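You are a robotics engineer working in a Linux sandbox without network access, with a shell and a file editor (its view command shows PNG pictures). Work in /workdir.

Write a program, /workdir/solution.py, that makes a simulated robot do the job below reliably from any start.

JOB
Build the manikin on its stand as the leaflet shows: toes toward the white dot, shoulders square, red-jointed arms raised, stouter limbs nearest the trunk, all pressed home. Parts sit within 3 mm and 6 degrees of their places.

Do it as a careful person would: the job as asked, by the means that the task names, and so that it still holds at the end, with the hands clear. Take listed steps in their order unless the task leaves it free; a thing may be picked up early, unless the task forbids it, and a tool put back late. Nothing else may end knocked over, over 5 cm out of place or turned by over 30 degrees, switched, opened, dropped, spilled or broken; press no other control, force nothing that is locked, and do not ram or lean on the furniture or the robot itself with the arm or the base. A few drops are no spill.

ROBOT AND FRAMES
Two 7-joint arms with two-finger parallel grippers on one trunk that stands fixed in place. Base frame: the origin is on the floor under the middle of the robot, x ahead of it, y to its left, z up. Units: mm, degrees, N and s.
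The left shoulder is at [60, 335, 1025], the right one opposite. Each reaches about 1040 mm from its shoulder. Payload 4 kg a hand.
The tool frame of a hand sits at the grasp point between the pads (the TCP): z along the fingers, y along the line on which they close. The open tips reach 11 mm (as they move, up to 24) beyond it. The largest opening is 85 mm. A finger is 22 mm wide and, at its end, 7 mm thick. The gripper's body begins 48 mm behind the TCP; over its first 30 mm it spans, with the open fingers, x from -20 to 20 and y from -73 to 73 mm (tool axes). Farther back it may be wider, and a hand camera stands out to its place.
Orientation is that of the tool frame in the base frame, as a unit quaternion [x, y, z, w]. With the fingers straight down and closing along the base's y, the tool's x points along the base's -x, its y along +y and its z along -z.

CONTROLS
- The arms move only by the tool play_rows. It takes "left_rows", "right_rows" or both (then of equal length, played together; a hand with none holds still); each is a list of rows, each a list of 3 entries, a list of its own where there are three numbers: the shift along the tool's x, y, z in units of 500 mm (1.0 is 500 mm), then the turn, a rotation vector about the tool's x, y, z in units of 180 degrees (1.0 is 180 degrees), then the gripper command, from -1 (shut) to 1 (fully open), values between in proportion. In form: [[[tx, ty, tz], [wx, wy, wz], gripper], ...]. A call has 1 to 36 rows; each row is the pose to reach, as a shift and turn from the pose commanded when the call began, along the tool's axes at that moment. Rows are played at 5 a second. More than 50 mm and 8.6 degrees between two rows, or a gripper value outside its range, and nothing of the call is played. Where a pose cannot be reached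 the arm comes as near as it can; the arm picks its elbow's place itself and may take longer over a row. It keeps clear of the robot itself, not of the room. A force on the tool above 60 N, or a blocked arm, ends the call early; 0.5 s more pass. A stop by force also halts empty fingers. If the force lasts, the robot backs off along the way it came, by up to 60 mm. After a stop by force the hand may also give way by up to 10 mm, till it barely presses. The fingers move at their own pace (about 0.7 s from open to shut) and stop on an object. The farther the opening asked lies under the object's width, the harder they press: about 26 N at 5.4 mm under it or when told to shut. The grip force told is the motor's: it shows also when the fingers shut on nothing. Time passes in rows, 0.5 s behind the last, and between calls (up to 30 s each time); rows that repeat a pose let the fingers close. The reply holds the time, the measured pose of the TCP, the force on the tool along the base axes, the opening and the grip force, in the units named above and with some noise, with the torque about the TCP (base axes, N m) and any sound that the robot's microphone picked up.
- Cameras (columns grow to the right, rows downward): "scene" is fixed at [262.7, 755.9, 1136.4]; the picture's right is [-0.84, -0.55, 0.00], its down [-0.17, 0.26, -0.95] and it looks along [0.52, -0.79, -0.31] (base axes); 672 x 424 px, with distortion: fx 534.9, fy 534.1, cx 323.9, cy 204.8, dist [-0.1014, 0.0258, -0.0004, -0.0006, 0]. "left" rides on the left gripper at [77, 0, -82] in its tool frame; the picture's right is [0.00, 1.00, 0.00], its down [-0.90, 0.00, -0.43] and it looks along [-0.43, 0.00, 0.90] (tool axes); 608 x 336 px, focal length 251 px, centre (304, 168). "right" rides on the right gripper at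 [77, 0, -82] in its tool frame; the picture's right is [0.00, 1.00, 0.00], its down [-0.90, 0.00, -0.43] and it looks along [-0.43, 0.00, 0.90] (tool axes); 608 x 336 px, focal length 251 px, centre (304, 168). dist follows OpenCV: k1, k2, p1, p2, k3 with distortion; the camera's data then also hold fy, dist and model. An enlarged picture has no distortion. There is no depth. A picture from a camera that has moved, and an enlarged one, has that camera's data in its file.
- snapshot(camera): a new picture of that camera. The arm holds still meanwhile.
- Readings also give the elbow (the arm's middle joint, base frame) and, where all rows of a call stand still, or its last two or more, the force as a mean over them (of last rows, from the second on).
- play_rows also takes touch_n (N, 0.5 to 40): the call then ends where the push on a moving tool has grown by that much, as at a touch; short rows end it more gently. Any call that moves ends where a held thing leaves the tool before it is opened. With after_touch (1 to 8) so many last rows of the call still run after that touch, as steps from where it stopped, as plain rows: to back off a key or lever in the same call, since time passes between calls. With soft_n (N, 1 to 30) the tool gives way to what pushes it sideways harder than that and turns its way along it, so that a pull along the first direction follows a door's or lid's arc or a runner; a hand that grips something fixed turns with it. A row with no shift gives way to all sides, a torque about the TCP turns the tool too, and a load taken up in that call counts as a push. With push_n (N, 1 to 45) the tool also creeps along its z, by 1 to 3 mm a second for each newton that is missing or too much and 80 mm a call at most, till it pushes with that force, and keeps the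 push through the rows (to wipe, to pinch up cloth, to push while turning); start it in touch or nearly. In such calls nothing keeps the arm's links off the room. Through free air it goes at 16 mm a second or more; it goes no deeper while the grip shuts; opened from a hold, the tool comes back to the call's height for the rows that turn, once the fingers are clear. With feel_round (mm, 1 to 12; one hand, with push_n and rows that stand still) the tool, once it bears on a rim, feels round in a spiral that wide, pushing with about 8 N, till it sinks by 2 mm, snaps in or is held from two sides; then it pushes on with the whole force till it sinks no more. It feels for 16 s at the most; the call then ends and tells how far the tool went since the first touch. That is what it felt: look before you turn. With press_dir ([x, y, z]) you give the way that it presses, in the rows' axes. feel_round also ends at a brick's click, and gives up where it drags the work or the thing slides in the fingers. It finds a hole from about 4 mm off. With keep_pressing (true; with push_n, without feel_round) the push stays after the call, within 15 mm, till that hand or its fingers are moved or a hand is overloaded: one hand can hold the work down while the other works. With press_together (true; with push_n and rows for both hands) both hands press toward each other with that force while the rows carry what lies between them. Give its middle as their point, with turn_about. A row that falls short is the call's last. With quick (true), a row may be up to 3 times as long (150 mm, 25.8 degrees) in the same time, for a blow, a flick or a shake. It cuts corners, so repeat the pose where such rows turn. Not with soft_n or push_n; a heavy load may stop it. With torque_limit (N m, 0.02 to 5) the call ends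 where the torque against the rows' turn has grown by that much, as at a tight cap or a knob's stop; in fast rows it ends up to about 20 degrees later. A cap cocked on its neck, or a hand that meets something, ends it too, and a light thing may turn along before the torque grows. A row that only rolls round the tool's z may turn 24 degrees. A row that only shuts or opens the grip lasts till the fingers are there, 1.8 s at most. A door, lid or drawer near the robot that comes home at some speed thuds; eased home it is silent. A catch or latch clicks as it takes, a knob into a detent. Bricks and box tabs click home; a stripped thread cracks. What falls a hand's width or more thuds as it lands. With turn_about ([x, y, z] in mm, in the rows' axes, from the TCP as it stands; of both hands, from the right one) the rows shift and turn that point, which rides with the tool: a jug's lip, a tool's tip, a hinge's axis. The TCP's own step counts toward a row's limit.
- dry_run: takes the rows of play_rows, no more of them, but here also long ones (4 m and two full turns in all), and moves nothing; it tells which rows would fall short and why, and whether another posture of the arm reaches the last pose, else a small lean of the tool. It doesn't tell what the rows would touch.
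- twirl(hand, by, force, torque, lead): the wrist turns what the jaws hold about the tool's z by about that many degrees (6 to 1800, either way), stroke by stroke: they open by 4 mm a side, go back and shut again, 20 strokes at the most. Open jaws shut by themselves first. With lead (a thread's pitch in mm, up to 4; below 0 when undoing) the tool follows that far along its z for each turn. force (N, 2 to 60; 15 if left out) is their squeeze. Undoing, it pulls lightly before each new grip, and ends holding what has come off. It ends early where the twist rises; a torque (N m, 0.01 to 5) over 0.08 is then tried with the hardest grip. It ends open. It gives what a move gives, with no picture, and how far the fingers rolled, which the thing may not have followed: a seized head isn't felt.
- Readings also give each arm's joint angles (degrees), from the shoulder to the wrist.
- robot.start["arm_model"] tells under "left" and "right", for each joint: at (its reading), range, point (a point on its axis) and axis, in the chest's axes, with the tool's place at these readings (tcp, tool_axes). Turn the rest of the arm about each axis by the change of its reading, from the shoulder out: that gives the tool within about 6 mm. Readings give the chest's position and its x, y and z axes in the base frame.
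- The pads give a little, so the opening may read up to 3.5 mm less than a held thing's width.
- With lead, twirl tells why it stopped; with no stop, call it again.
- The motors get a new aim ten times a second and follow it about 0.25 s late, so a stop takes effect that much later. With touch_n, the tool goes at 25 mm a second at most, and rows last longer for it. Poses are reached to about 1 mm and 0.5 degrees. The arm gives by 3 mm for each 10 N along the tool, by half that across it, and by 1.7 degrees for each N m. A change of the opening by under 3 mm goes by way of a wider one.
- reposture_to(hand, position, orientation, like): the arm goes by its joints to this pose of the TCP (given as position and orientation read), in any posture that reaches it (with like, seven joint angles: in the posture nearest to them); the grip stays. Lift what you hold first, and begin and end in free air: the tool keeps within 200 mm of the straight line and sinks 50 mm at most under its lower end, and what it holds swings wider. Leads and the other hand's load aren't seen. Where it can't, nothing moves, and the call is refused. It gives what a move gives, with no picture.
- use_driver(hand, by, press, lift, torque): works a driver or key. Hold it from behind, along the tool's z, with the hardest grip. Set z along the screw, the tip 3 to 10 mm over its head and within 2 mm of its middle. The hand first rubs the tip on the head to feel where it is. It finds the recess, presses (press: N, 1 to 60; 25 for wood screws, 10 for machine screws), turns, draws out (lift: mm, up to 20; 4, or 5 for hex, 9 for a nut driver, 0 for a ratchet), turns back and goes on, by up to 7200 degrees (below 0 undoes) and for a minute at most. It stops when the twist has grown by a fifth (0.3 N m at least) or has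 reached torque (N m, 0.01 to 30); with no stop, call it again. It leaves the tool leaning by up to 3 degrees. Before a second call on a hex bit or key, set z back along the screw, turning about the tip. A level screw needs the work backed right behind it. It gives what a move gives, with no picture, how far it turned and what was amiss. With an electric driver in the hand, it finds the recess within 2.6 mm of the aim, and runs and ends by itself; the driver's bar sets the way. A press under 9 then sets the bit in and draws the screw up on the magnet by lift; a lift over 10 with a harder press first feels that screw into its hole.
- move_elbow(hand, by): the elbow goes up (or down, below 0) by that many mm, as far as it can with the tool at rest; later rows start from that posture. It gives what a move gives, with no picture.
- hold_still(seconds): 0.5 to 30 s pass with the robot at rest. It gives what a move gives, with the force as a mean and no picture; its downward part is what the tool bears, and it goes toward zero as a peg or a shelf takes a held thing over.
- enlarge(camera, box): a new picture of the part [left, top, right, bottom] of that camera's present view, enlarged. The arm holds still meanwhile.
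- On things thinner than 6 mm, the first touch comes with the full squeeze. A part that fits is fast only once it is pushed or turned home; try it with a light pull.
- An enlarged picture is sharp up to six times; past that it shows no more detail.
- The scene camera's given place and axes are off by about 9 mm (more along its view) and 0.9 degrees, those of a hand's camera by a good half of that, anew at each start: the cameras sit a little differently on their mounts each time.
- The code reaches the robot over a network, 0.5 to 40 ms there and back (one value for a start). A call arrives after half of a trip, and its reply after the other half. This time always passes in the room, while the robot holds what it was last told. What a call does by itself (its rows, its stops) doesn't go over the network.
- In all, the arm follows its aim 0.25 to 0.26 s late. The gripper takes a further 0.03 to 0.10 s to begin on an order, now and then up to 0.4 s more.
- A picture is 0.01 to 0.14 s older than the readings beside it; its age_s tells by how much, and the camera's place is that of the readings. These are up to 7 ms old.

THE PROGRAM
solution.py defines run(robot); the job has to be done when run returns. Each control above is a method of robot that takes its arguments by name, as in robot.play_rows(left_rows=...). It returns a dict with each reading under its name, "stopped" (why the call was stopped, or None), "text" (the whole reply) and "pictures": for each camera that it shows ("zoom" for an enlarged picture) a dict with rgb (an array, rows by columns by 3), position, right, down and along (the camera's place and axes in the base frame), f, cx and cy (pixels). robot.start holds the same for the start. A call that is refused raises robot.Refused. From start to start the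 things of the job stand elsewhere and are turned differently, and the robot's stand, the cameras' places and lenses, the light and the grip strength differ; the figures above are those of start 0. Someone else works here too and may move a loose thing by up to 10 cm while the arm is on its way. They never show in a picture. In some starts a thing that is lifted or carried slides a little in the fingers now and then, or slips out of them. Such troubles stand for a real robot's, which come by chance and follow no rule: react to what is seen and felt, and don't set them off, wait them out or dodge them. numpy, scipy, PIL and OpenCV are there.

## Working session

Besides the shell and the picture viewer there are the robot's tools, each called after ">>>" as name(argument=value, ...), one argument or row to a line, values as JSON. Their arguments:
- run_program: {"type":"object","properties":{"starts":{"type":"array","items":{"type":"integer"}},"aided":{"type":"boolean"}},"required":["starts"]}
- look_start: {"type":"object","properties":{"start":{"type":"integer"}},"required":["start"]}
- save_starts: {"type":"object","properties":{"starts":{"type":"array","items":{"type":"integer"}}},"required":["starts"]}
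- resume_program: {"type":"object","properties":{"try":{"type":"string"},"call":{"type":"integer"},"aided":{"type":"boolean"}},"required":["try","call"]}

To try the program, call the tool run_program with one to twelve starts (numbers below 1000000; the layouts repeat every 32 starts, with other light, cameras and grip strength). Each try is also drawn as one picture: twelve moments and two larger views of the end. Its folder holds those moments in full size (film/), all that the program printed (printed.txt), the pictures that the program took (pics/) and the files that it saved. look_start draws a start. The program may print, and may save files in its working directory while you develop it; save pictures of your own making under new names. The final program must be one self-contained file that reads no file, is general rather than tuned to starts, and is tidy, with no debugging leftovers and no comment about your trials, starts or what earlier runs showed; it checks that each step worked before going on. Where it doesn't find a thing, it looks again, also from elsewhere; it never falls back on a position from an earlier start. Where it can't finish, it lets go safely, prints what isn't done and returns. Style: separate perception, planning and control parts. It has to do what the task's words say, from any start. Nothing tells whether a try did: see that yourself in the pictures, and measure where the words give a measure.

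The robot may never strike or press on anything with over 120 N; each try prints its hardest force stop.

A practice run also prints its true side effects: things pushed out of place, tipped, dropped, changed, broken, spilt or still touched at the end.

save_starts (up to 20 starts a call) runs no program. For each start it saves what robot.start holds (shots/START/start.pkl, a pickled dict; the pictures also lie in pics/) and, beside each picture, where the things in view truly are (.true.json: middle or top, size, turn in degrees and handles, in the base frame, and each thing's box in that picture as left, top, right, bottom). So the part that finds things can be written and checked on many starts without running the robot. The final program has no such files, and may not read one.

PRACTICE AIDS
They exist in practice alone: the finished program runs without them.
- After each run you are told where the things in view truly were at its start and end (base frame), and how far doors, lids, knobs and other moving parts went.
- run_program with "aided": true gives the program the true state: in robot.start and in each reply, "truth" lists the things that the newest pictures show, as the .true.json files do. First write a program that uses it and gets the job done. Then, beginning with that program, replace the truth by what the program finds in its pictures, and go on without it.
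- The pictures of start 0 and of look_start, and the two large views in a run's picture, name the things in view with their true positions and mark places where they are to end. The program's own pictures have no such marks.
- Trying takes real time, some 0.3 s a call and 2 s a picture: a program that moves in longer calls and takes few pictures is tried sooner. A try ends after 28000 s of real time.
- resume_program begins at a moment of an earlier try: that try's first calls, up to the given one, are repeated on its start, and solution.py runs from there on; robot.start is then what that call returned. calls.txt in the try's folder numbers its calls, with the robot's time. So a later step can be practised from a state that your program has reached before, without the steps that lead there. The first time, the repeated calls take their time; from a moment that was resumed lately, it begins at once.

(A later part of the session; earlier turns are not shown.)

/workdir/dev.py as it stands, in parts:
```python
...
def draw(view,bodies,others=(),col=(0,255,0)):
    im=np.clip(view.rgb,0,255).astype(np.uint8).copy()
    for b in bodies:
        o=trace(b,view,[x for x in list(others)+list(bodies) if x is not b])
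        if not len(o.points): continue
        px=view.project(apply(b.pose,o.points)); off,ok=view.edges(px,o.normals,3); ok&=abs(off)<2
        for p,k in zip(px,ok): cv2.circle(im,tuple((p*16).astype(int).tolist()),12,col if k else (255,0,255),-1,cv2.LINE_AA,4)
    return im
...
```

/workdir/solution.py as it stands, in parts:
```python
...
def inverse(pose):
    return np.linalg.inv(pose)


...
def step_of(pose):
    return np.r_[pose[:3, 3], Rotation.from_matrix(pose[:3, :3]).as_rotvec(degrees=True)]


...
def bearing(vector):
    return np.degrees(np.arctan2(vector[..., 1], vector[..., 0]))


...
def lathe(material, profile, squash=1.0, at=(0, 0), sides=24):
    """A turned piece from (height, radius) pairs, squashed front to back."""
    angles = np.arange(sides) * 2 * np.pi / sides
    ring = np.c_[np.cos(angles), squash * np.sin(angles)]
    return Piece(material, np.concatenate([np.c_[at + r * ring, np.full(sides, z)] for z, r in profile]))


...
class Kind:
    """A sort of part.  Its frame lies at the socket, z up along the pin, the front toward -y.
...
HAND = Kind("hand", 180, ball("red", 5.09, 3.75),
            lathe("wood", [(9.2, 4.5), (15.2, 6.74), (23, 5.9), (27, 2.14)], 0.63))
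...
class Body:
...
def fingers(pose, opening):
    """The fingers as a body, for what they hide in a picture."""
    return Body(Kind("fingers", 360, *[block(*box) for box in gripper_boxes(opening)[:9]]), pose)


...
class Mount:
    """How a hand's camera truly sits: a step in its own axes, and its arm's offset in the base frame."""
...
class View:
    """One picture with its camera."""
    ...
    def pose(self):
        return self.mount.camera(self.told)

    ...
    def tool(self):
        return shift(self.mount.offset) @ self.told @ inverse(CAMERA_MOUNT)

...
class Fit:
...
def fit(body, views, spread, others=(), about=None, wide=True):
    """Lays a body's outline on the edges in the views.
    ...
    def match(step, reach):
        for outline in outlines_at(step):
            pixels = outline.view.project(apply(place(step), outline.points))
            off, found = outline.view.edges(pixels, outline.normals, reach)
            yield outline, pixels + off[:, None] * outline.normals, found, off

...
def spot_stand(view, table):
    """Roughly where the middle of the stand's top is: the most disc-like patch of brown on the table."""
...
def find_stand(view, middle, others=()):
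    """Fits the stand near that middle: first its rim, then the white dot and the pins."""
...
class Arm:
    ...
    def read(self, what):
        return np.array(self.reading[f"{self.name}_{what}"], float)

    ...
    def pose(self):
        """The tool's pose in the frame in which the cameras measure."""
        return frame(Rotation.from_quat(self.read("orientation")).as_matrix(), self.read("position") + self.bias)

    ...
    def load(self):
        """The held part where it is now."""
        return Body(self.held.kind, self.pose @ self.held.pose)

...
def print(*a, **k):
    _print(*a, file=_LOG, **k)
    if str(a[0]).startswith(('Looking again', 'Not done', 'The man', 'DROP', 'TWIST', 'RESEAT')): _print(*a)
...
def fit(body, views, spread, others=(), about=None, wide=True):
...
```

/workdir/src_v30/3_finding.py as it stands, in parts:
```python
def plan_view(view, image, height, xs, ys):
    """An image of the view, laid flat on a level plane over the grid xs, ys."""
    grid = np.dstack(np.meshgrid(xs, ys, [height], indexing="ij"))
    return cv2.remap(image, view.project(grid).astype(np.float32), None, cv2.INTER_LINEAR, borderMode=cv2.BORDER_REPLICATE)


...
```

View /workdir/v/a.png

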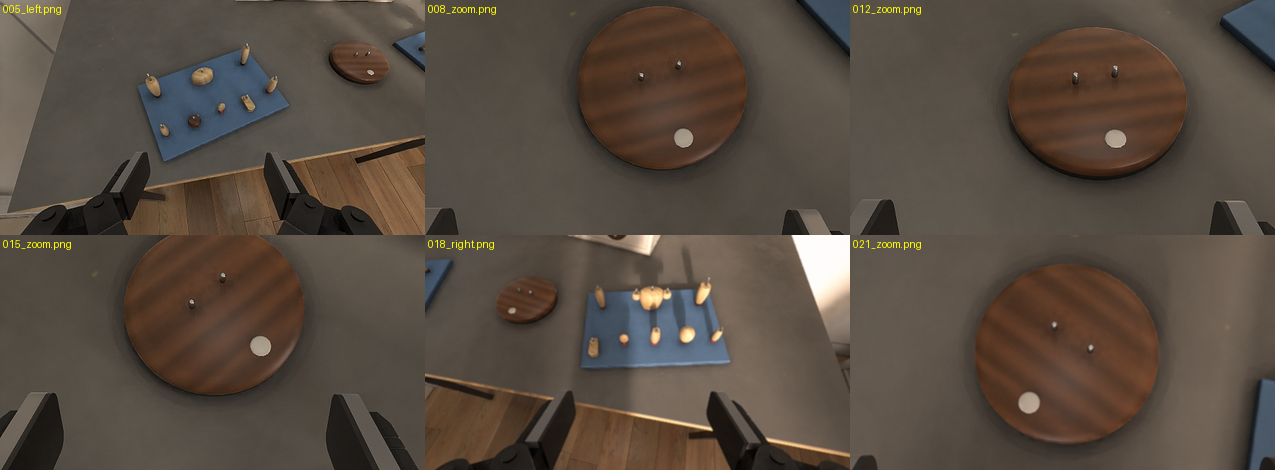

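View /workdir/v/b.png

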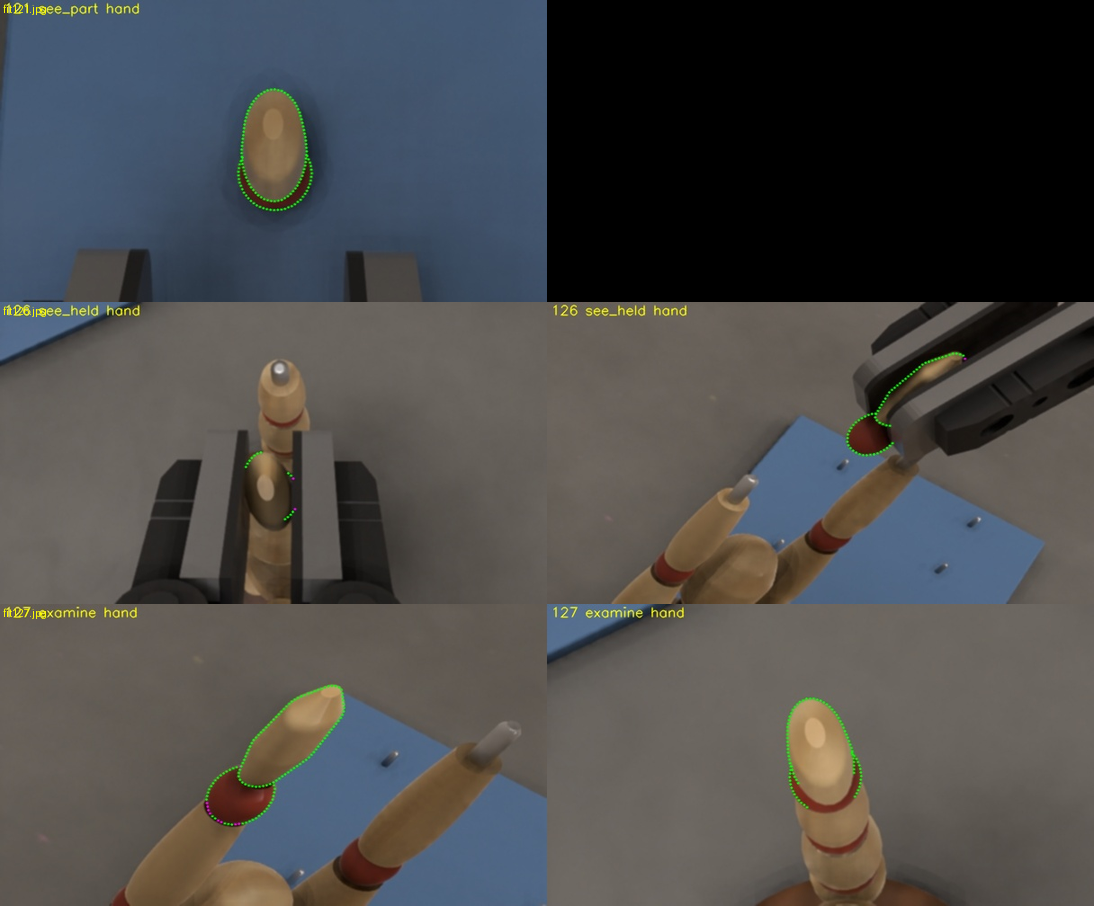

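```bash
cd /workdir; cat runs/034_start46/pics/015_zoom.json; cat > t20.py <<'E'
import sys, json
from solution import *
from PIL import Image
import builtins; print = builtins.print
np.set_printoptions(precision=2, suppress=True, linewidth=170)
def pic(f):
    d = json.load(open(f[:-4] + '.json')); d['rgb'] = np.array(Image.open(f).convert('RGB')); return d
if __name__ == '__main__':
    from t7 import draw
    P = 'runs/034_start46/pics/'
    v = View(pic(P + '005_left.png'), Mount()); m = spot_stand(v, 740); print(m); ims = []
    for n in ('008', '012', '015'):
        v = View(pic(P + n + '_zoom.png'), Mount()); f = find_stand(v, m, [fingers(v.tool, 85)]); print(n, f.support, f.body.centre, bearing(f.body.pose[:3, 0]))
        ims.append(draw(v, f.body, [], n))
    cv2.imwrite('v/a.png', np.vstack(ims)[..., ::-1])
E
python t20.py
```

```text
{"position": [679.5, 24.4, 968.7], "right": [-0.7643, -0.6449, -0.0054], "down": [-0.6054, 0.7205, -0.3381], "along": [0.2219, -0.2551, -0.9411], "f": 580.9, "cx": 297.0, "cy": 111.2, "age_s": 0.051}[718. -18. 758.]
008 0.9865470852017937 [733.35 -43.2  735.95] -96.93030039562164
012 0.9910313901345291 [738.29 -44.97 738.04] -96.85659783592823
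015 0.09134615384615384 [726.57 -33.93 757.02] 98.94717197136362
```

```bash
cd /workdir; cat > t21.py <<'E'
from t20 import *
P = 'runs/034_start46/pics/'
ims = []
for n in ('005_left', '018_right', '008_zoom', '015_zoom'):
    view = View(pic(P + n + '.png'), Mount()); print(n, spot_stand(view, 740))
    xs, ys = np.arange(520, 960, 3.0), np.arange(-420, 420, 3.0)
    brown = plan_view(view, np.clip(view.warmth - view.yellowness, 0, 1), 749, xs, ys)
    ims.append(np.hstack([np.dstack([brown * 255] * 3), plan_view(view, view.rgb, 749, xs, ys)]))
cv2.imwrite('v/a.png', cv2.resize(np.vstack(ims)[..., ::-1].clip(0, 255).astype(np.uint8), None, fx=1.5, fy=1.5))
E
python t21.py
```

```text
005_left [718. -18. 758.]
018_right [727. -48. 758.]
008_zoom [727. -39. 758.]
015_zoom [730. -42. 758.]
```

View /workdir/v/a.png

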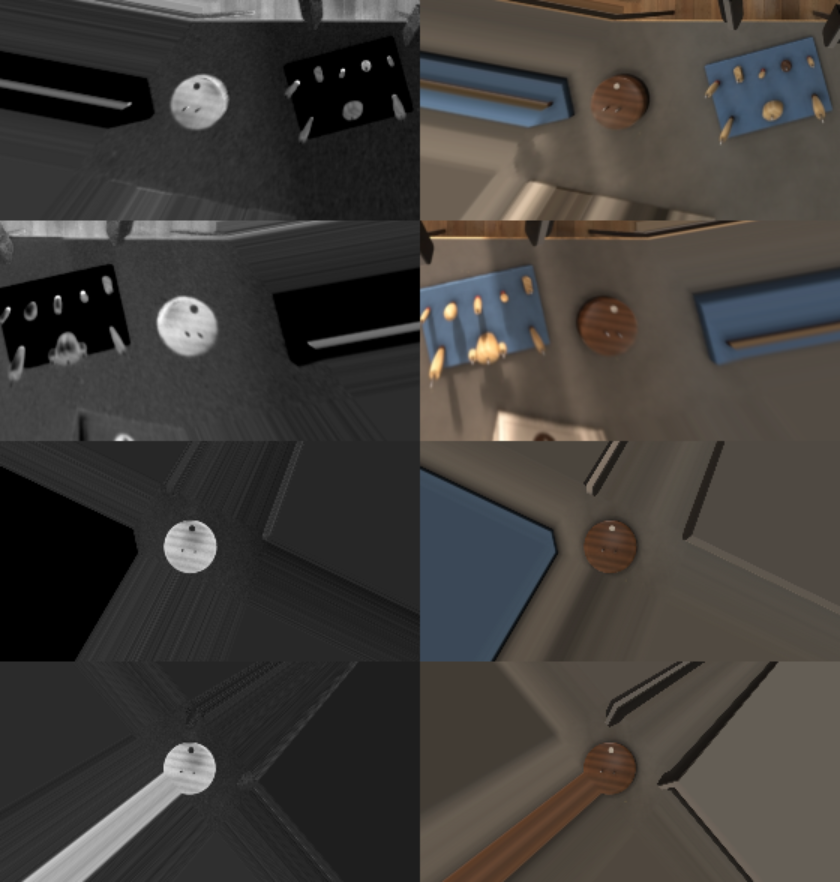

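```bash
cd /workdir; sed -n '133,141p' runs/034_start33/log.txt | cut -c1-250; grep -n "play_rows" runs/034_start33/calls.txt | awk '$2>438 && $2<450' ; echo; awk '/PLAN hand/{p=1} p' runs/034_start44/log.txt | grep -v "examine\|DEV\|  id " | cut -c1-330 | head -70
```

```text
PLAN thigh left at [742. 374. 771.] az 0 -32 lean 45 45 w 19.6 cost 0.2 0.2
  fit47 see_part thigh [ 0.14  0.46  0.03 -0.    0.    0.  ] 0.97 [(183, 97)] at [742.06 374.93 748.12] tilt 0.0
  fit48 see_part thigh [ 0.37  0.19  0.05 -0.    0.   -0.  ] 0.97 [(186, 97)] at [742.44 375.11 748.17] tilt 0.0
  fingers left 0 19.4 35.6 [0.18 0.11 0.17] [-40.  69. -59. 104. 132.  42. -93.] 440.7
   >> left 445.4 follow  ['heard: thud']
Looking again: the thigh slipped out of the fingers.
   >> left 446.1 follow stopped in row 1 (left hand): the held thing left the tool; the comman ['heard: thud, thud']
   >> right 448.3 follow  ['heard: thud']
  fit49 <genexpr> stand [-1.55  0.24 -0.   -0.    0.   -0.23] 0.94 [(449, 94), (423, 93)] at [760.33 -55.94 757.03] tilt 0.0
372:372 438.1 s play_rows
373:373 439.2 s play_rows
374:374 440.7 s play_rows
375:375 442.2 s play_rows
377:377 445.4 s play_rows
378:378 446.1 s play_rows
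379:379 448.3 s play_rows

PLAN hand left at [678. 281. 763.] az -87 -86 lean 45 45 w 8.5 cost 0.2 4.2
  fit102 see_part hand [ 0.86  1.38 -0.01 -0.    0.    1.44] 1.00 [(98, 100)] at [678.54 282.57 749.03] tilt 0.0
  fit103 see_part hand [ 0.28 -0.14 -0.01 -0.    0.    0.16] 1.00 [(122, 100)] at [678.82 282.43 749.02] tilt 0.0
  fingers left 0 7.9 22.7 [0.02 0.58 0.57] [-42.  95. -92.  62.  53.  72.  72.] 683.0
  fit104 see_bearers forearm [-0.29  0.69  0.02  0.    0.    0.  ] 0.95 [(115, 94)] at [739.35 -15.89 968.08] tilt 0.0
  fit105 see_bearers forearm [ 0.15 -0.38  0.   -0.    0.    0.  ] 0.88 [(26, 88)] at [739.51 -16.27 968.06] tilt 0.0
  fit106 register forearm [-0.35 -0.51  0.68  0.    0.   -0.  ] 0.95 [(96, 94)] at [739.16 -16.77 968.74] tilt 0.0
  fit107 see_held hand [-0.08 -0.37 -0.76 -1.55  0.82 -0.17] 0.84 [(38, 68), (63, 93)] at [ 738.09   11.54 1012.63] tilt 1.7
  fit108 see_held hand [-0.03 -0.4  -0.51 -0.4   4.16 -0.44] 0.89 [(34, 70), (65, 98)] at [ 737.86   10.65 1012.92] tilt 4.4
  fit109 see_held hand [-0.01 -0.39 -0.49 -0.27  4.68 -0.68] 0.89 [(34, 70), (65, 98)] at [ 737.83   10.51 1012.96] tilt 4.9
  above [-0.3  -0.09  9.53]
   >> left 703.6 follow stopped in row 5 (left hand): the force on the tool changed by as much []
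     [-0.6  -1.09  5.43] [0.4 0.3 1.1] 8.5 0
     [-0.1  -0.29  3.93] [-0.2  0.1  0.3] 8.5 0
     [-0.2   0.21 -0.47] [0.4 0.2 2.3] 8.5 0
     [ 0.3   0.31 -0.57] [-0.1  0.3  3.6] 8.5 0
     [ 0.4   0.01 -0.77] [-0.5  1.1  6.2] 8.5 0
     [ 0.8   0.31 -1.27] [-0.5  1.5  9.3] 8.5 0
     [ 0.4   1.11 -1.57] [-0.4  1.6 11.6] 8.5 0
     unload [-0.   0.4  6.7] 8.5 0
     unload [-0.5  0.5  3.2] 8.5 0
     unload [0.3 0.5 1.8] 8.5 0
  fingers left 12.0 11.4 0.0 [0.06 0.01 0.08] [ -1.  73. -92.  26.  46.  82.  55.] 720.5
STATE 602 15
RESEAT hand 1.9 True
  fit111 see_part hand [-0.26 -1.01  0.   -0.    0.   -0.01] 1.00 [(35, 100)] at [739.25 -17.28 999.2 ] tilt 0.0
  fit112 see_part hand [ 0.03  0.16 -0.    0.   -0.   -0.5 ] 1.00 [(30, 100)] at [739.28 -17.12 999.2 ] tilt 0.0
   >> left 736.7 set_fingers  ['heard: snap']
  fingers left 0 8.3 23.4 [-0.06  0.23  0.5 ] [ -3.  72. -92.  32.  46.  78.  53.] 736.7
  above [-0.1   0.31  0.46]
     [-0.3   0.71  0.26] [-0.2 -0.1  1.4] 8.3 0
     [ 0.2  -0.29  0.46] [-0.   0.4  3.7] 8.3 0
     [0.3  1.51 0.06] [-0.1  0.1  4.4] 8.3 0
     [ 0.6   0.81 -0.04] [-0.3  1.2  5.8] 8.3 0
     [ 0.6   1.31 -0.34] [0.  0.9 8.9] 8.3 0
     unload [-0.   0.7  4. ] 8.3 0
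     unload [-0.1  0.5  2.6] 8.3 0
     unload [0.2 0.3 1.8] 8.3 0
  fingers left 11.8 11.9 0.0 [-0.11  0.3   0.52] [ -4.  73. -91.  33.  46.  77.  53.] 749.7
STATE 628 15
PLAN hand right at [ 678. -223.  763.] az 76 94 lean 65 65 w 8.5 cost 1.9 6.1
  fit114 see_part hand [ 0.87 -0.43 -0.   -0.   -0.    1.46] 1.00 [(108, 100)] at [ 679.05 -223.57  749.04] tilt 0.0
  fit115 see_part hand [ 0.04  0.44  0.   -0.   -0.    1.43] 1.00 [(118, 100)] at [ 679.09 -223.14  749.05] tilt 0.0
  fingers right 0 8.4 22.3 [0.1  0.15 0.75] [-46. 100. -84.  69.  32.  55.  84.] 770.2
  cannot right [-46.  98. -84.  70.  31.  55.  82.] 2 right hand would fall short: row 1 (row 1: joint 4 at its end (1 is at the shoulder); short by 21.0 mm and 1.0 degrees; another posture of the arm reaches the last pose)
  reposture right [-55.  83. -93.  70.  24.  69.  74.] [ -9.  72. -39.  23. 152. -89. -90.]
   -> False
  cannot right [-55.  83. -93.  70.  24.  69.  74.] 2 right hand would fall short: row 1 (row 1: joint 4 at its end (1 is at the shoulder); short by 13.0 mm and 1.0 degrees; another posture of the arm reaches the last pose)
  reposture right [-55.  83. -93.  70.  24.  69.  74.] [ -9.  72. -39.  24. -28.  88.  90.]
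   -> True
  cannot right [-35.  65. -32.  50. -31.  94. 112.] 2 right hand would fall short: row 1 (row 1: joint 4 at its end (1 is at the shoulder); short by 21.0 mm and 0.0 degrees; another posture of the arm reaches the last pose)
  reposture right [-35.  65. -32.  50. -31.  94. 112.] [ -12.   77.  -73.   23. -175.  -87.  -97.]
   -> False
  cannot right [-35.  65. -32.  50. -31.  94. 112.] 2 right hand would fall short: row 1 (row 1: joint 4 at its end (1 is at the shoulder); short by 21.0 mm and 0.0 degrees; another posture of the arm reaches the last pose)
Looking again: the right arm finds no posture for its way.
  fit116 <genexpr> stand [-1.08 -1.07  0.   -0.    0.   -0.4 ] 0.90 [(334, 92), (367, 87)] at [740.29 -43.81 758.06] tilt 0.0
  SURVEY wanted {} lying []
STATE 713 15
  cannot right [-10.  29. -13. 114. -43.  -0.  54.] 2 right hand would fall short: row 1 (row 1: joint 4 at its end (1 is at the shoulder); short by 6.0 mm and 2.0 degrees; another posture of the arm reaches the last pose)
  reposture right [  6.  32.  13.  89. -35.  26.  40.] [-10.  71. -40.  26. 152. -87. -90.]
   -> False
  cannot right [  6.  32.  13.  89. -35.  26.  40.] 2 right hand would fall short: row 1 (row 1: joint 4 at its end (1 is at the shoulder); short by 5.0 mm and 3.0 degrees; another posture of the arm reaches the last pose)
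  reposture right [  6.  32.  13.  89. -35.  26.  40.] [-10.  71. -40.  26. -28.  87.  90.]
   -> True
  cannot right [-34.  64. -29.  51. -34.  95. 114.] 2 right hand would fall short: row 1 (row 1: joint 4 at its end (1 is at the shoulder); short by 13.0 mm and 0.0 degrees; another posture of the arm reaches the last pose)
  reposture right [-34.  64. -29.  51. -34.  95. 114.] [ -13.   77.  -73.   25. -175.  -85.  -98.]
   -> False
  cannot right [-34.  64. -29.  51. -34.  95. 114.] 2 right hand would fall short: row 1 (row 1: joint 4 at its end (1 is at the shoulder); short by 13.0 mm and 0.0 degrees; another posture of the arm reaches the last pose)
Looking again: the right arm finds no posture for its way.
  fit133 <genexpr> stand [-0.07 -0.19  0.   -0.    0.    0.2 ] 0.87 [(329, 87), (368, 85)] at [740.22 -43.98 758.06] tilt 0.0
```

```bash
cd /workdir; for s in 32 36 37 45 47 48 49 50; do echo == $s; awk '/PLAN hand/{p=1} p' runs/034_start$s/log.txt | grep "PLAN\|cannot\|reposture\|->\|see_held\|DEV hand\|RESEAT" | cut -c1-150; done; grep -c "cannot" runs/034*/log.txt
```

```text
== 32
PLAN hand left at [665. 252. 762.] az 5 -21 lean 45 45 w 13.5 cost 8.2 8.6
  fit105 see_held hand [-0.52 -0.28 -0.01 -0.4  -0.31 -0.7 ] 0.96 [(53, 96), (31, 96)] at [ 755.02    1.41 1012.59] tilt 0.6
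  DEV hand (-26.5, 241) 0.5 False
PLAN hand right at [ 695. -257.  762.] az 87 69 lean 45 45 w 8.5 cost 0.2 2.9
  fit112 see_held hand [-1.1   0.15 -0.43  0.58  0.87 -0.1 ] 0.96 [(34, 88), (69, 100)] at [ 752.83  -82.81 1012.1 ] tilt 1.0
  DEV hand (26.5, 241) 0.6 False
  DEV hand (26.5, 241) 0.7 False
  DEV hand (-26.5, 241) 1.5 False
== 36
PLAN hand left at [661. 259. 762.] az -78 -82 lean 45 45 w 8.5 cost 0.2 3.8
  fit111 see_held hand [-1.33  0.5  -1.08 -1.35  1.2  -0.07] 0.90 [(38, 78), (71, 95)] at [ 747.92   -7.8  1012.31] tilt 1.9
  DEV hand (-26.5, 241) 1.7 False
PLAN hand right at [ 693. -260.  762.] az -4 8 lean 45 45 w 13.5 cost 8.2 8.6
  fit118 see_held hand [-0.64 -0.35 -0.29 -0.18 -0.13 -0.68] 0.80 [(47, 82), (13, 69)] at [ 732.66  -90.35 1011.7 ] tilt 0.2
  fit119 see_held hand [-0.66 -0.39 -0.3  -0.01 -0.32 -1.09] 0.82 [(47, 85), (13, 69)] at [ 732.63  -90.37 1011.68] tilt 0.4
  fit120 see_held hand [-0.68 -0.41 -0.34  0.22 -0.4  -1.35] 0.80 [(48, 83), (13, 69)] at [ 732.63  -90.41 1011.64] tilt 0.6
  fit121 see_held hand [ -1.91   0.89   0.35  -0.86   1.35 -13.6 ] 0.62 [(52, 55), (32, 71)] at [ 734.51  -91.19 1012.35] tilt 1.6
  fit122 see_held hand [  0.74   0.22  -0.55  -2.85   6.01 -11.02] 0.66 [(50, 66)] at [ 733.05  -90.29 1011.54] tilt 6.7
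  DEV hand (26.5, 241) 0.9 False
  DEV hand (26.5, 241) 2.1 False
  DEV hand (-26.5, 241) 2.2 False
== 37
PLAN hand left at [696. 270. 763.] az -92 -69 lean 45 45 w 8.5 cost 0.2 3.1
  fit112 see_held hand [-0.14 -0.22 -1.55 -0.96  0.71 -0.27] 0.92 [(32, 78), (69, 98)] at [ 739.67   50.03 1011.29] tilt 0.8
  DEV hand (-26.5, 241) 1.9 False
PLAN hand right at [ 682. -263.  763.] az 2 21 lean 45 45 w 13.5 cost 8.2 8.6
  fit119 see_held hand [-0.21  0.17 -0.37 -0.78 -0.36 -0.38] 0.95 [(49, 97), (31, 90)] at [ 743.27  -36.23 1012.04] tilt 0.7
  DEV hand (26.5, 241) 0.4 False
  DEV hand (26.5, 241) 1.1 False
  DEV hand (-26.5, 241) 2.2 False
== 45
PLAN hand left at [683. 292. 762.] az -89 -88 lean 65 65 w 8.5 cost 1.9 6.7
  fit117 see_held hand [-0.47 -0.18 -0.76  0.44 -0.32 -0.  ] 0.98 [(64, 98)] at [ 778.42   73.25 1011.64] tilt 0.7
  DEV hand (-26.5, 241) 1.5 False
PLAN hand right at [ 680. -224.  762.] az -20 2 lean 45 45 w 13.5 cost 8.2 8.9
  fit124 see_held hand [-0.14 -0.19  0.04 -0.76 -0.12  1.09] 0.73 [(33, 72)] at [ 755.04   -6.92 1013.49] tilt 0.5
  fit125 see_held hand [-0.22 -0.17 -0.11 -0.93 -0.46  2.49] 0.76 [(34, 76)] at [ 755.02   -6.9  1013.35] tilt 0.8
  fit126 see_held hand [-0.27 -0.31 -1.01 -0.24 -0.3   1.09] 0.68 [(34, 67)] at [ 755.12   -6.95 1012.44] tilt 0.3
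  fit127 see_held hand [ 0.02 -0.28  0.68 -2.68  2.15 -9.04] 0.65 [(46, 65)] at [ 755.56   -6.33 1014.16] tilt 3.3
  fit128 see_held hand [-0.37 -0.47 -0.14 -0.66 -1.41 -5.15] 0.71 [(34, 70)] at [ 754.91   -6.66 1013.33] tilt 1.4
  DEV hand (26.5, 241) -2.3 False
  DEV hand (26.5, 241) -0.1 False
  DEV hand (-26.5, 241) 1.3 False
== 47
PLAN hand right at [676. 277. 761.] az 86 67 lean 45 45 w 8.5 cost 0.2 5.0
  cannot right [ 22.  81. -50.  35.  14.  42.  55.] 3 right hand would fall short: row 1 (row 1: joint 4 at its end (1 is at the shoulder); short by 3
  reposture right [-47.  62. -68.  66.  11.  72.  81.] [-17.  52. -49.  62.   0.  50.  57.]
   -> True
  fit113 see_held hand [-1.86 -0.11 -1.09  1.56  1.06  0.17] 0.88 [(25, 88), (70, 88)] at [ 728.11 -103.04 1010.02] tilt 1.7
  DEV hand (26.5, 241) -0.5 True
RESEAT hand -0.5 True
  DEV hand (26.5, 241) -0.3 False
PLAN hand right at [ 691. -248.  761.] az 86 67 lean 45 45 w 8.5 cost 0.2 2.8
  fit123 see_held hand [-0.45  0.03 -1.25  0.09 -0.74 -0.03] 0.80 [(21, 42), (71, 91)] at [ 749.97  -56.48 1011.17] tilt 0.9
  fit124 see_held hand [ 0.19  0.62 -1.79 -0.47 -0.64 -0.05] 0.87 [(22, 72), (71, 91)] at [ 750.13  -57.22 1010.64] tilt 0.8
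  DEV hand (-26.5, 241) -0.6 True
RESEAT hand -0.6 True
  DEV hand (-26.5, 241) -1.0 False
  DEV hand (26.5, 241) -0.2 False
  DEV hand (-26.5, 241) -1.1 False
== 48
PLAN hand right at [680. 295. 762.] az 78 56 lean 45 45 w 8.5 cost 0.2 4.2
  fit106 see_held hand [-0.81  0.05 -1.31 -0.16 -0.15 -0.21] 0.96 [(38, 92), (69, 98)] at [ 728.2   -30.19 1012.1 ] tilt 0.4
  DEV hand (26.5, 241) -3.1 False
PLAN hand right at [ 686. -244.  762.] az 87 56 lean 45 45 w 8.5 cost 0.2 2.6
  fit113 see_held hand [-1.07 -0.02 -1.21  1.38  0.73  0.1 ] 0.99 [(75, 98)] at [ 758.54   13.73 1011.08] tilt 1.6
  DEV hand (-26.5, 241) 1.7 False
  DEV hand (26.5, 241) -3.8 False
  DEV hand (-26.5, 241) 1.8 False
== 49
PLAN hand left at [683. 279. 762.] az 1 -17 lean 45 45 w 13.5 cost 8.2 8.6
  fit110 see_held hand [ 0.26 -0.25 -0.79  0.17 -0.74  0.72] 0.90 [(53, 98), (24, 70)] at [ 734.68   23.52 1011.94] tilt 0.7
  DEV hand (-26.5, 241) -1.5 False
PLAN hand right at [ 697. -263.  762.] az 89 73 lean 45 45 w 8.5 cost 0.2 3.0
  fit117 see_held hand [-0.33  0.26 -1.27  0.17 -0.41 -0.09] 0.99 [(36, 97), (67, 100)] at [ 738.47  -63.67 1010.26] tilt 0.6
  DEV hand (26.5, 241) -1.9 False
  DEV hand (26.5, 241) -1.4 False
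  DEV hand (-26.5, 241) -2.0 False
== 50
PLAN hand left at [675. 274. 762.] az -81 -85 lean 45 45 w 8.5 cost 0.2 4.7
  fit181 see_held hand [-2.32 -0.16  0.1   0.76 -0.24  0.18] 0.97 [(29, 93), (61, 98)] at [ 758.96   47.92 1012.38] tilt 0.8
  DEV hand (-26.5, 241) 4.9 False
PLAN hand right at [ 674. -254.  762.] az -10 5 lean 45 45 w 13.5 cost 8.2 8.7
  fit188 see_held hand [-0.37 -0.25  0.02  0.07 -0.02 -0.28] 0.98 [(49, 97)] at [ 737.35  -33.2  1012.3 ] tilt 0.3
  DEV hand (26.5, 241) -0.7 False
  DEV hand (26.5, 241) 1.1 False
  DEV hand (-26.5, 241) 4.6 False
runs/034_start32/log.txt:0
runs/034_start33/log.txt:11
runs/034_start36/log.txt:0
runs/034_start37/log.txt:0
runs/034_start44/log.txt:8
runs/034_start45/log.txt:0
runs/034_start46/log.txt:0
runs/034_start47/log.txt:1
runs/034_start48/log.txt:0
runs/034_start49/log.txt:0
runs/034_start50/log.txt:0
runs/034_start51/log.txt:1
```

```bash
cd /workdir; for s in 2 3 4 5 6 7 9 10 11; do echo == $s; awk '/PLAN hand/{p=1} p' runs/029_start$s/log.txt | grep "PLAN\|fingers.* 0 \|DEV hand\|RESEAT\|Looking" | cut -c1-80 | tr '\n' '|' | cut -c1-900; echo; done
python - <<'E'
import cv2, numpy as np
fs = ['50/fit181','48/fit106','51/fit126','47/fit113','49/fit117','37/fit112','32/fit105','36/fit118']
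ims = [cv2.imread(f'runs/034_start{f}.jpg') for f in fs]
ims = [cv2.resize(i[:, 150:458], None, fx=1.2, fy=1.2) for i in ims]
cv2.imwrite('v/a.png', np.vstack([np.hstack(ims[:4]), np.hstack(ims[4:])]))
E
```

```text
== 2
PLAN hand left at [673. 294. 762.] az -12 11 lean 45 45 w 13.5 cost 0.2 0.9|  fingers left 0 13.2 33.0 [-0.08 -0.11 -0.12] [ -38.   70.  -59.  118.  143.   |  DEV hand [ 0.07 -0.13  0.67 -0.16  0.03  0.79]|PLAN hand right at [ 694. -238.  762.] az -0 11 lean 45 45 w 13.5 cost 0.2 0.6|  fingers right 0 13.3 32.9 [ 0.13 -0.05  0.21] [ 15.  50.   5. 114. -11. -28.  |  DEV hand [ 0.03 -1.12  0.22 -0.11  0.05  0.1 ]|

== 3
PLAN hand left at [682. 255. 762.] az 15 0 lean 45 45 w 13.5 cost 0.2 0.8|  fingers left 0 13.0 32.8 [ 0.08  0.05 -0.04] [ 42.  55.  35. 113.  -5. -18. -3|  DEV hand [-0.22 -0.2   0.63 -0.16 -0.12  0.88]|PLAN hand right at [ 662. -252.  762.] az 11 0 lean 45 45 w 13.5 cost 0.2 0.6|  fingers right 0 13.0 32.9 [ 0.08  0.27 -0.06] [ -32.   71.  -60.  119.  141.  |PLAN hand left at [ 638. -140.  753.] az -66 -0 lean 45 45 w 13.5 cost 0.2 1.4|  fingers left 0 13.4 31.9 [ 0.06  0.15 -0.17] [  9.  66. -35.  82. -23.   6.  7|  DEV hand [-0.1  -0.24  0.38 -0.21 -0.11  0.79]|

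== 4
PLAN hand left at [661. 260. 762.] az 5 8 lean 45 45 w 13.5 cost 0.2 0.9|  fingers left 0 13.2 33.8 [-0.17  0.21 -0.25] [ 39.  53.  33. 119.   2. -26. -3|  DEV hand [ 0.2   0.    0.46 -0.3  -0.04  1.29]|PLAN hand right at [ 692. -259.  762.] az -4 8 lean 45 45 w 13.5 cost 0.2 0.6|  fingers right 0 13.1 33.6 [ 0.29  0.08 -0.09] [ 13.  50.   1. 113. -25. -29.  |  DEV hand [ 0.09 -0.64  0.57 -0.19  0.06  0.03]|

== 5
PLAN hand left at [695. 271. 762.] az -1 20 lean 45 45 w 13.5 cost 0.2 1.0|  fingers left 0 13.1 22.9 [ 0.11 -0.26 -0.15] [ 22.  51.  22. 115.  15. -30. -2|  DEV hand [-0.68 -0.78  0.54 -0.28 -0.09 -8.09]|PLAN hand right at [ 682. -262.  762.] az 4 20 lean 45 45 w 13.5 cost 0.2 0.6|  fingers right 0 13.5 23.2 [-0.05 -0.1   0.07] [  6.  49.  -1. 116.  -6. -31.  |  DEV hand [ 0.   -0.78  0.38 -0.18  0.01  0.36]|

== 6
PLAN hand left at [679. 266. 763.] az 15 14 lean 45 45 w 13.5 cost 0.2 0.9|  fingers left 0 13.2 24.2 [ 0.03 -0.39 -0.08] [ 21.  50.   7. 114. -39. -28.   |  DEV hand [-0.13 -1.    0.74 -0.1  -0.01  0.85]|PLAN hand right at [ 685. -257.  763.] az 1 14 lean 45 45 w 13.5 cost 0.2 0.6|  fingers right 0 13.0 24.1 [ 0.11  0.02 -0.14] [ -20.   60.  -44.  115.  141.  |  DEV hand [ 0.02 -0.64  0.93 -0.04  0.02 -0.38]|

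== 7

== 9
PLAN hand left at [687. 286. 762.] az -2 -32 lean 45 45 w 13.5 cost 0.2 0.6|  fingers left 0 13.5 35.3 [0.2  0.02 0.16] [ 12.  49.   9. 117.   5. -31. -12.]|PLAN hand left at [665. 247. 753.] az -41 -32 lean 49 45 w 13.5 cost 3.2 9.6|  fingers left 0 12.7 34.5 [-0.01 -0.08  0.31] [-44.  71. -55. 112. -21. -17. -8|  DEV hand [ 0.62 -0.24  0.47  0.18 -0.06  5.61]|PLAN hand right at [ 665. -259.  762.] az -77 58 lean 45 45 w 8.5 cost 0.2 3.1|  fingers right 0 8.0 35.1 [0.14 0.03 0.47] [  26.   67.   -5.   61.   49.   76.|  DEV hand [ 0.66 -0.43  0.74 -0.29 -0.05 -2.15]|

== 10
PLAN hand left at [695. 271. 762.] az -0 -10 lean 45 45 w 13.5 cost 0.2 0.6|  fingers left 0 13.4 38.5 [-0.27  0.02 -0.02] [ 28.  53.  30. 115.  22. -31. -4|  DEV hand [ 0.04 -1.25  1.06 -0.22 -0.    0.3 ]|PLAN hand right at [ 667. -240.  762.] az 2 -10 lean 45 45 w 13.5 cost 0.2 0.8|  fingers right 0 13.2 38.3 [ 0.12 -0.2  -0.01] [  5.  49.  -9. 119. -18. -34.  |  DEV hand [ 0.32 -0.92  0.25 -0.16  0.13 -0.82]|

== 11
PLAN hand left at [682. 285. 762.] az 1 17 lean 45 45 w 13.5 cost 0.2 0.9|  fingers left 0 13.1 37.1 [-0.04 -0.14  0.1 ] [ -27.   67.  -54.  115.  137.   |  DEV hand [-0.32 -0.46  0.95 -0.19  0.04  1.01]|PLAN hand right at [ 683. -257.  762.] az 2 17 lean 45 45 w 13.5 cost 0.2 0.6|  fingers right 0 13.2 37.9 [-0.01  0.02  0.01] [ 23.  50.  20. 117.  12. -30. -|  DEV hand [-0.11 -0.65  0.11 -0.26 -0.05 -0.94]|
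```

View /workdir/v/a.png

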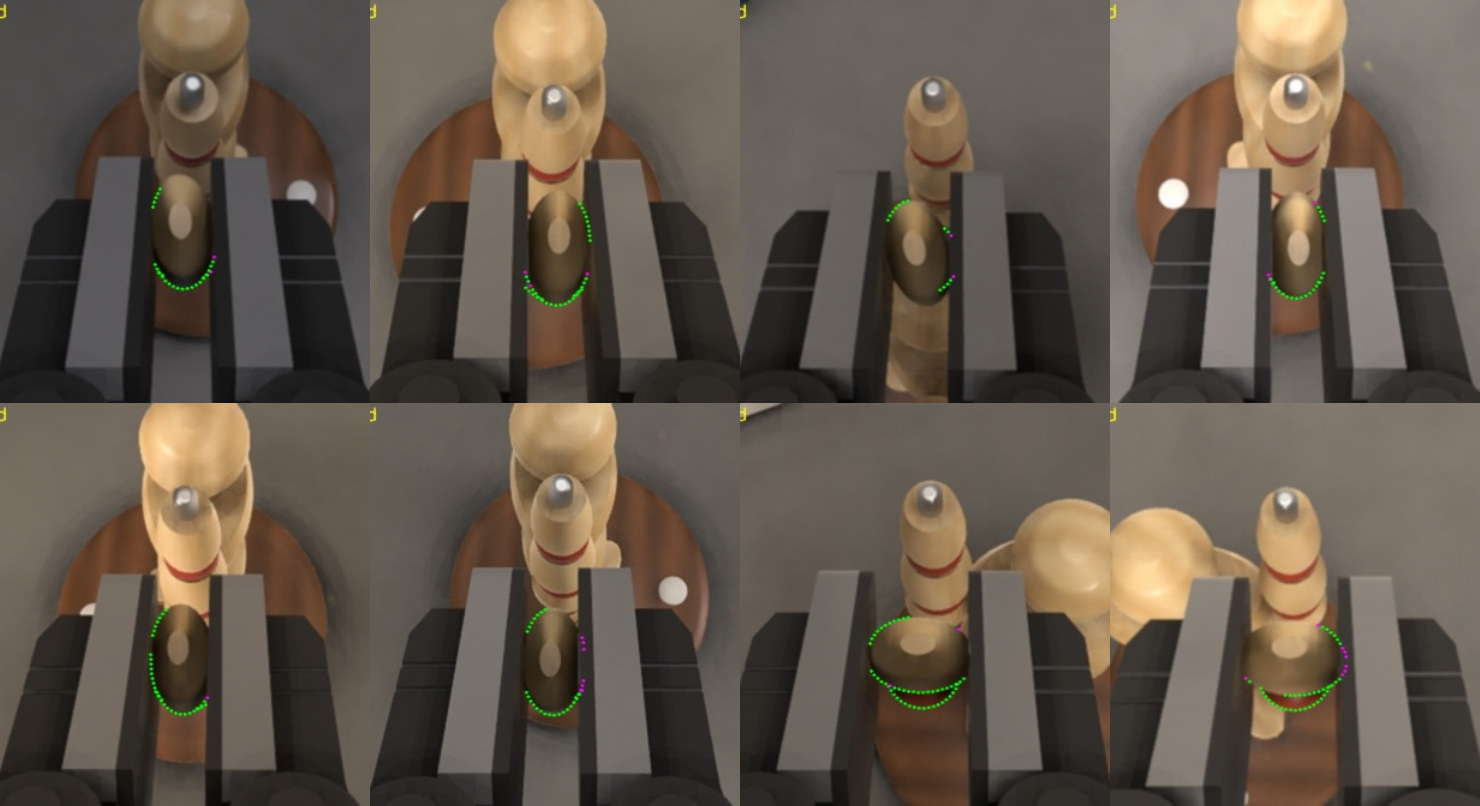

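```bash
cd /workdir; awk '/PLAN hand/{p=1} p' runs/029_start5/log.txt | head -24 | cut -c1-160; cat > t22.py <<'E'
# yaw of the held hand: variants against the twist seen afterwards
import re, glob, sys
from t7 import *
import builtins; print = builtins.print
from solution import _fit as fit
def cases():
    for run in sorted(glob.glob('runs/03[4-9]_start*')):
        L = open(run + '/log.txt').read().split('\n'); first = None
        for l in L:
            if l.startswith('PLAN hand'): first = None; state = 1; cand = []
            m = re.match(r'  fit(\d+) see_held hand \[(.*?)\] ([\d.]+)', l)
            if m: cand.append((int(m[1]), np.array(m[2].split(), float), float(m[3])))
            m = re.match(r'  DEV hand \(.*\) (\S+) ', l)
            if m and 'cand' in dir() and cand:
                b = cand[0]
                for c in cand[1:]:
                    if c[2] > b[2] + 0.06: b = c
                yield f'{run}/fit{cand[0][0]:03}.pkl', b[1][5] + float(m[1]); cand = []
def variant(tip):
    ps = list(HAND.pieces)
    if tip: ps.append(lathe('tip', [(26.9, tip), (27.0, tip)], 0.63))
    return Kind('hand', 180, *ps)
if __name__ == '__main__':
  ims = []
  for f, true in cases():
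    b, views, oth, about = load(f); out = []
    for tip in (0, 2.14):
        k = variant(tip)
        for vs in (views[:1], views):
            r = fit(Body(k, b.pose), vs, [1.5, 0.5, 1.5, 3, 2, 10], oth, about)
            out.append('%5.1f (%.2f)' % (step_of(inverse(about) @ r.body.pose @ inverse(b.pose) @ about)[5] - true, r.support))
    ims.append(draw(views[0], r.body, oth, '')[100:300, 220:390])
    print(f[5:], 'flat' if abs(views[0].tool[:3, 1] @ b.pose[:3, 1]) > .9 else 'edge', '%5.1f' % true, *out)
  ims += [ims[0] * 0] * (-len(ims) % 7)
  cv2.imwrite('v/a.png', cv2.resize(np.vstack([np.hstack(ims[i:i + 7]) for i in range(0, len(ims), 7)])[..., ::-1], None, fx=1.3, fy=1.3))
E
python t22.py
```

```text
PLAN hand left at [695. 271. 762.] az -1 20 lean 45 45 w 13.5 cost 0.2 1.0
  fit113 see_loose hand [ 0.09  0.24  0.01  0.    0.   -0.69] 1.00 [(95, 100)] at [695.26 270.75 748.46] tilt 0.0
  fit114 see_loose hand [ 0.27 -0.29  0.01  0.    0.   -0.27] 1.00 [(114, 100)] at [695.53 270.46 748.48] tilt 0.0
  fingers left 0 13.1 22.9 [ 0.11 -0.26 -0.15] [ 22.  51.  22. 115.  15. -30. -29.] 707.8
  fit115 see_bearers forearm [-0.41  0.65  0.02 -0.    0.   -0.  ] 0.97 [(116, 96)] at [748.39  24.22 967.48] tilt 0.0
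  fit116 see_bearers forearm [ 0.36 -1.19  0.   -0.    0.   -0.  ] 0.93 [(60, 93)] at [748.74  23.03 967.46] tilt 0.0
  fit117 register forearm [-1.1  -0.9   1.65  0.    0.   -0.  ] 0.98 [(151, 98)] at [747.64  22.13 969.11] tilt 0.0
  fit118 see_held hand [ 0.7  -0.29  0.48  1.9  -1.84 -0.61] 0.62 [(42, 61)] at [ 722.77   14.79 1012.23] tilt 2.6
  fit119 see_held hand [ 0.39 -0.12  0.38  1.13 -3.57 -0.18] 0.75 [(44, 75)] at [ 722.59   14.78 1012.14] tilt 3.7
  fit120 see_held hand [  0.86  -0.09   1.65   1.16  -1.69 -12.21] 0.81 [(43, 81)] at [ 722.61   14.8  1013.39] tilt 2.0
  above [0.  0.  9.7] [ 0.29  0.   10.48]
   >> left 722.6 follow  ['heard: snap']
    [0.59 0.7  1.38] [-0.5  1.   3. ] 12.7 True
  fingers left 15.3 15.0 0.1 [0.21 0.25 0.1 ] [ 58.  61.  61.  42. -10.  69. -61.] 728.3
  fit121 see_mounted hand [-0.91  0.4   0.54 -0.18  0.23 -8.09] 0.86 [(85, 80), (128, 89)] at [747.78  23.4  998.99] tilt 0.3
  DEV hand [-0.68 -0.78  0.54 -0.28 -0.09 -8.09]
STATE 649 15
PLAN hand right at [ 682. -262.  762.] az 4 20 lean 45 45 w 13.5 cost 0.2 0.6
  fit122 see_loose hand [ 0.33 -0.21  0.01 -0.    0.    0.19] 1.00 [(99, 100)] at [ 681.94 -262.35  748.47] tilt 0.0
  fit123 see_loose hand [ 0.34  0.07  0.02 -0.    0.    0.05] 1.00 [(119, 100)] at [ 682.28 -262.27  748.49] tilt 0.0
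  fingers right 0 13.5 23.2 [-0.05 -0.1   0.07] [  6.  49.  -1. 116.  -6. -31.   4.] 743.0
  fit124 see_bearers forearm [ 0.11 -0.19  0.01 -0.    0.    0.  ] 0.95 [(88, 95)] at [767.29 -26.85 967.46] tilt 0.0
  fit125 see_bearers forearm [ 0.5   0.89  0.01 -0.    0.    0.  ] 0.97 [(61, 96)] at [767.79 -25.96 967.46] tilt 0.0
  fit126 register forearm [-0.78 -0.14  0.56 -0.    0.    0.  ] 0.84 [(106, 83)] at [767.01 -26.11 968.02] tilt 0.0
034_start32/fit105.pkl edge  -0.2   0.0 (1.00)   1.0 (0.90)   0.6 (0.93)   1.5 (0.82)
034_start32/fit112.pkl flat   0.5   0.9 (0.91)   1.3 (0.95)   0.7 (0.96)   1.3 (0.94)
034_start36/fit111.pkl flat   1.6  -5.7 (0.95)  -2.6 (0.91)  -5.9 (0.96)  -3.1 (0.92)
034_start36/fit118.pkl edge   0.2  -0.8 (0.87)  -2.3 (0.87)  -1.0 (0.81)  -1.8 (0.84)
034_start37/fit112.pkl flat   1.6  -3.0 (0.77) -10.3 (0.87)   3.6 (0.74) -10.3 (0.82)
034_start37/fit119.pkl edge   0.0  -0.9 (0.94)  -0.9 (0.96)  -1.1 (0.88)  -1.3 (0.91)
034_start44/fit107.pkl flat   1.7  -6.1 (0.80)  -4.9 (0.89)  -4.4 (0.65)  -5.4 (0.86)
034_start44/fit173.pkl flat   5.7  -5.7 (0.00)  -0.6 (1.00)  -5.8 (0.94)  -1.4 (0.92)
034_start45/fit117.pkl flat   1.5  -1.5 (0.00)  -2.9 (1.00)  -2.4 (0.88)  -5.2 (0.91)
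034_start45/fit124.pkl edge  -1.2   2.5 (0.70)   2.5 (0.70)   3.5 (0.72)   3.5 (0.72)
034_start47/fit113.pkl flat  -0.3   5.3 (0.88)   5.3 (0.91)   4.8 (0.76)   4.8 (0.85)
034_start47/fit123.pkl flat  -0.7  -6.2 (0.76)   1.5 (0.97)   3.0 (0.95)   2.5 (0.97)
034_start48/fit106.pkl flat  -3.3   3.1 (0.92)   2.6 (0.97)   3.0 (0.95)   2.6 (0.96)
034_start48/fit113.pkl flat   1.8  -0.6 (0.77)   2.2 (1.00)   0.4 (1.00)   3.9 (0.95)
034_start49/fit110.pkl edge  -0.8   1.8 (0.98)   1.5 (0.95)   1.6 (0.92)   1.6 (0.90)
034_start49/fit117.pkl flat  -2.0   1.6 (0.97)   6.6 (0.99)   1.8 (0.95)   5.7 (0.95)
034_start50/fit181.pkl flat   5.1  -2.4 (0.92) -12.5 (0.91)  -1.8 (0.98) -10.7 (0.81)
034_start50/fit188.pkl edge  -1.0   0.7 (1.00)   0.7 (1.00)  -1.1 (0.94)   0.3 (0.88)
034_start51/fit125.pkl flat  15.5  -8.7 (0.76)  -2.0 (0.96)  -5.6 (0.78)  -3.3 (0.95)
034_start51/fit133.pkl flat   1.0   2.5 (0.92)   3.3 (0.96)   2.6 (0.95)   3.2 (0.96)
```

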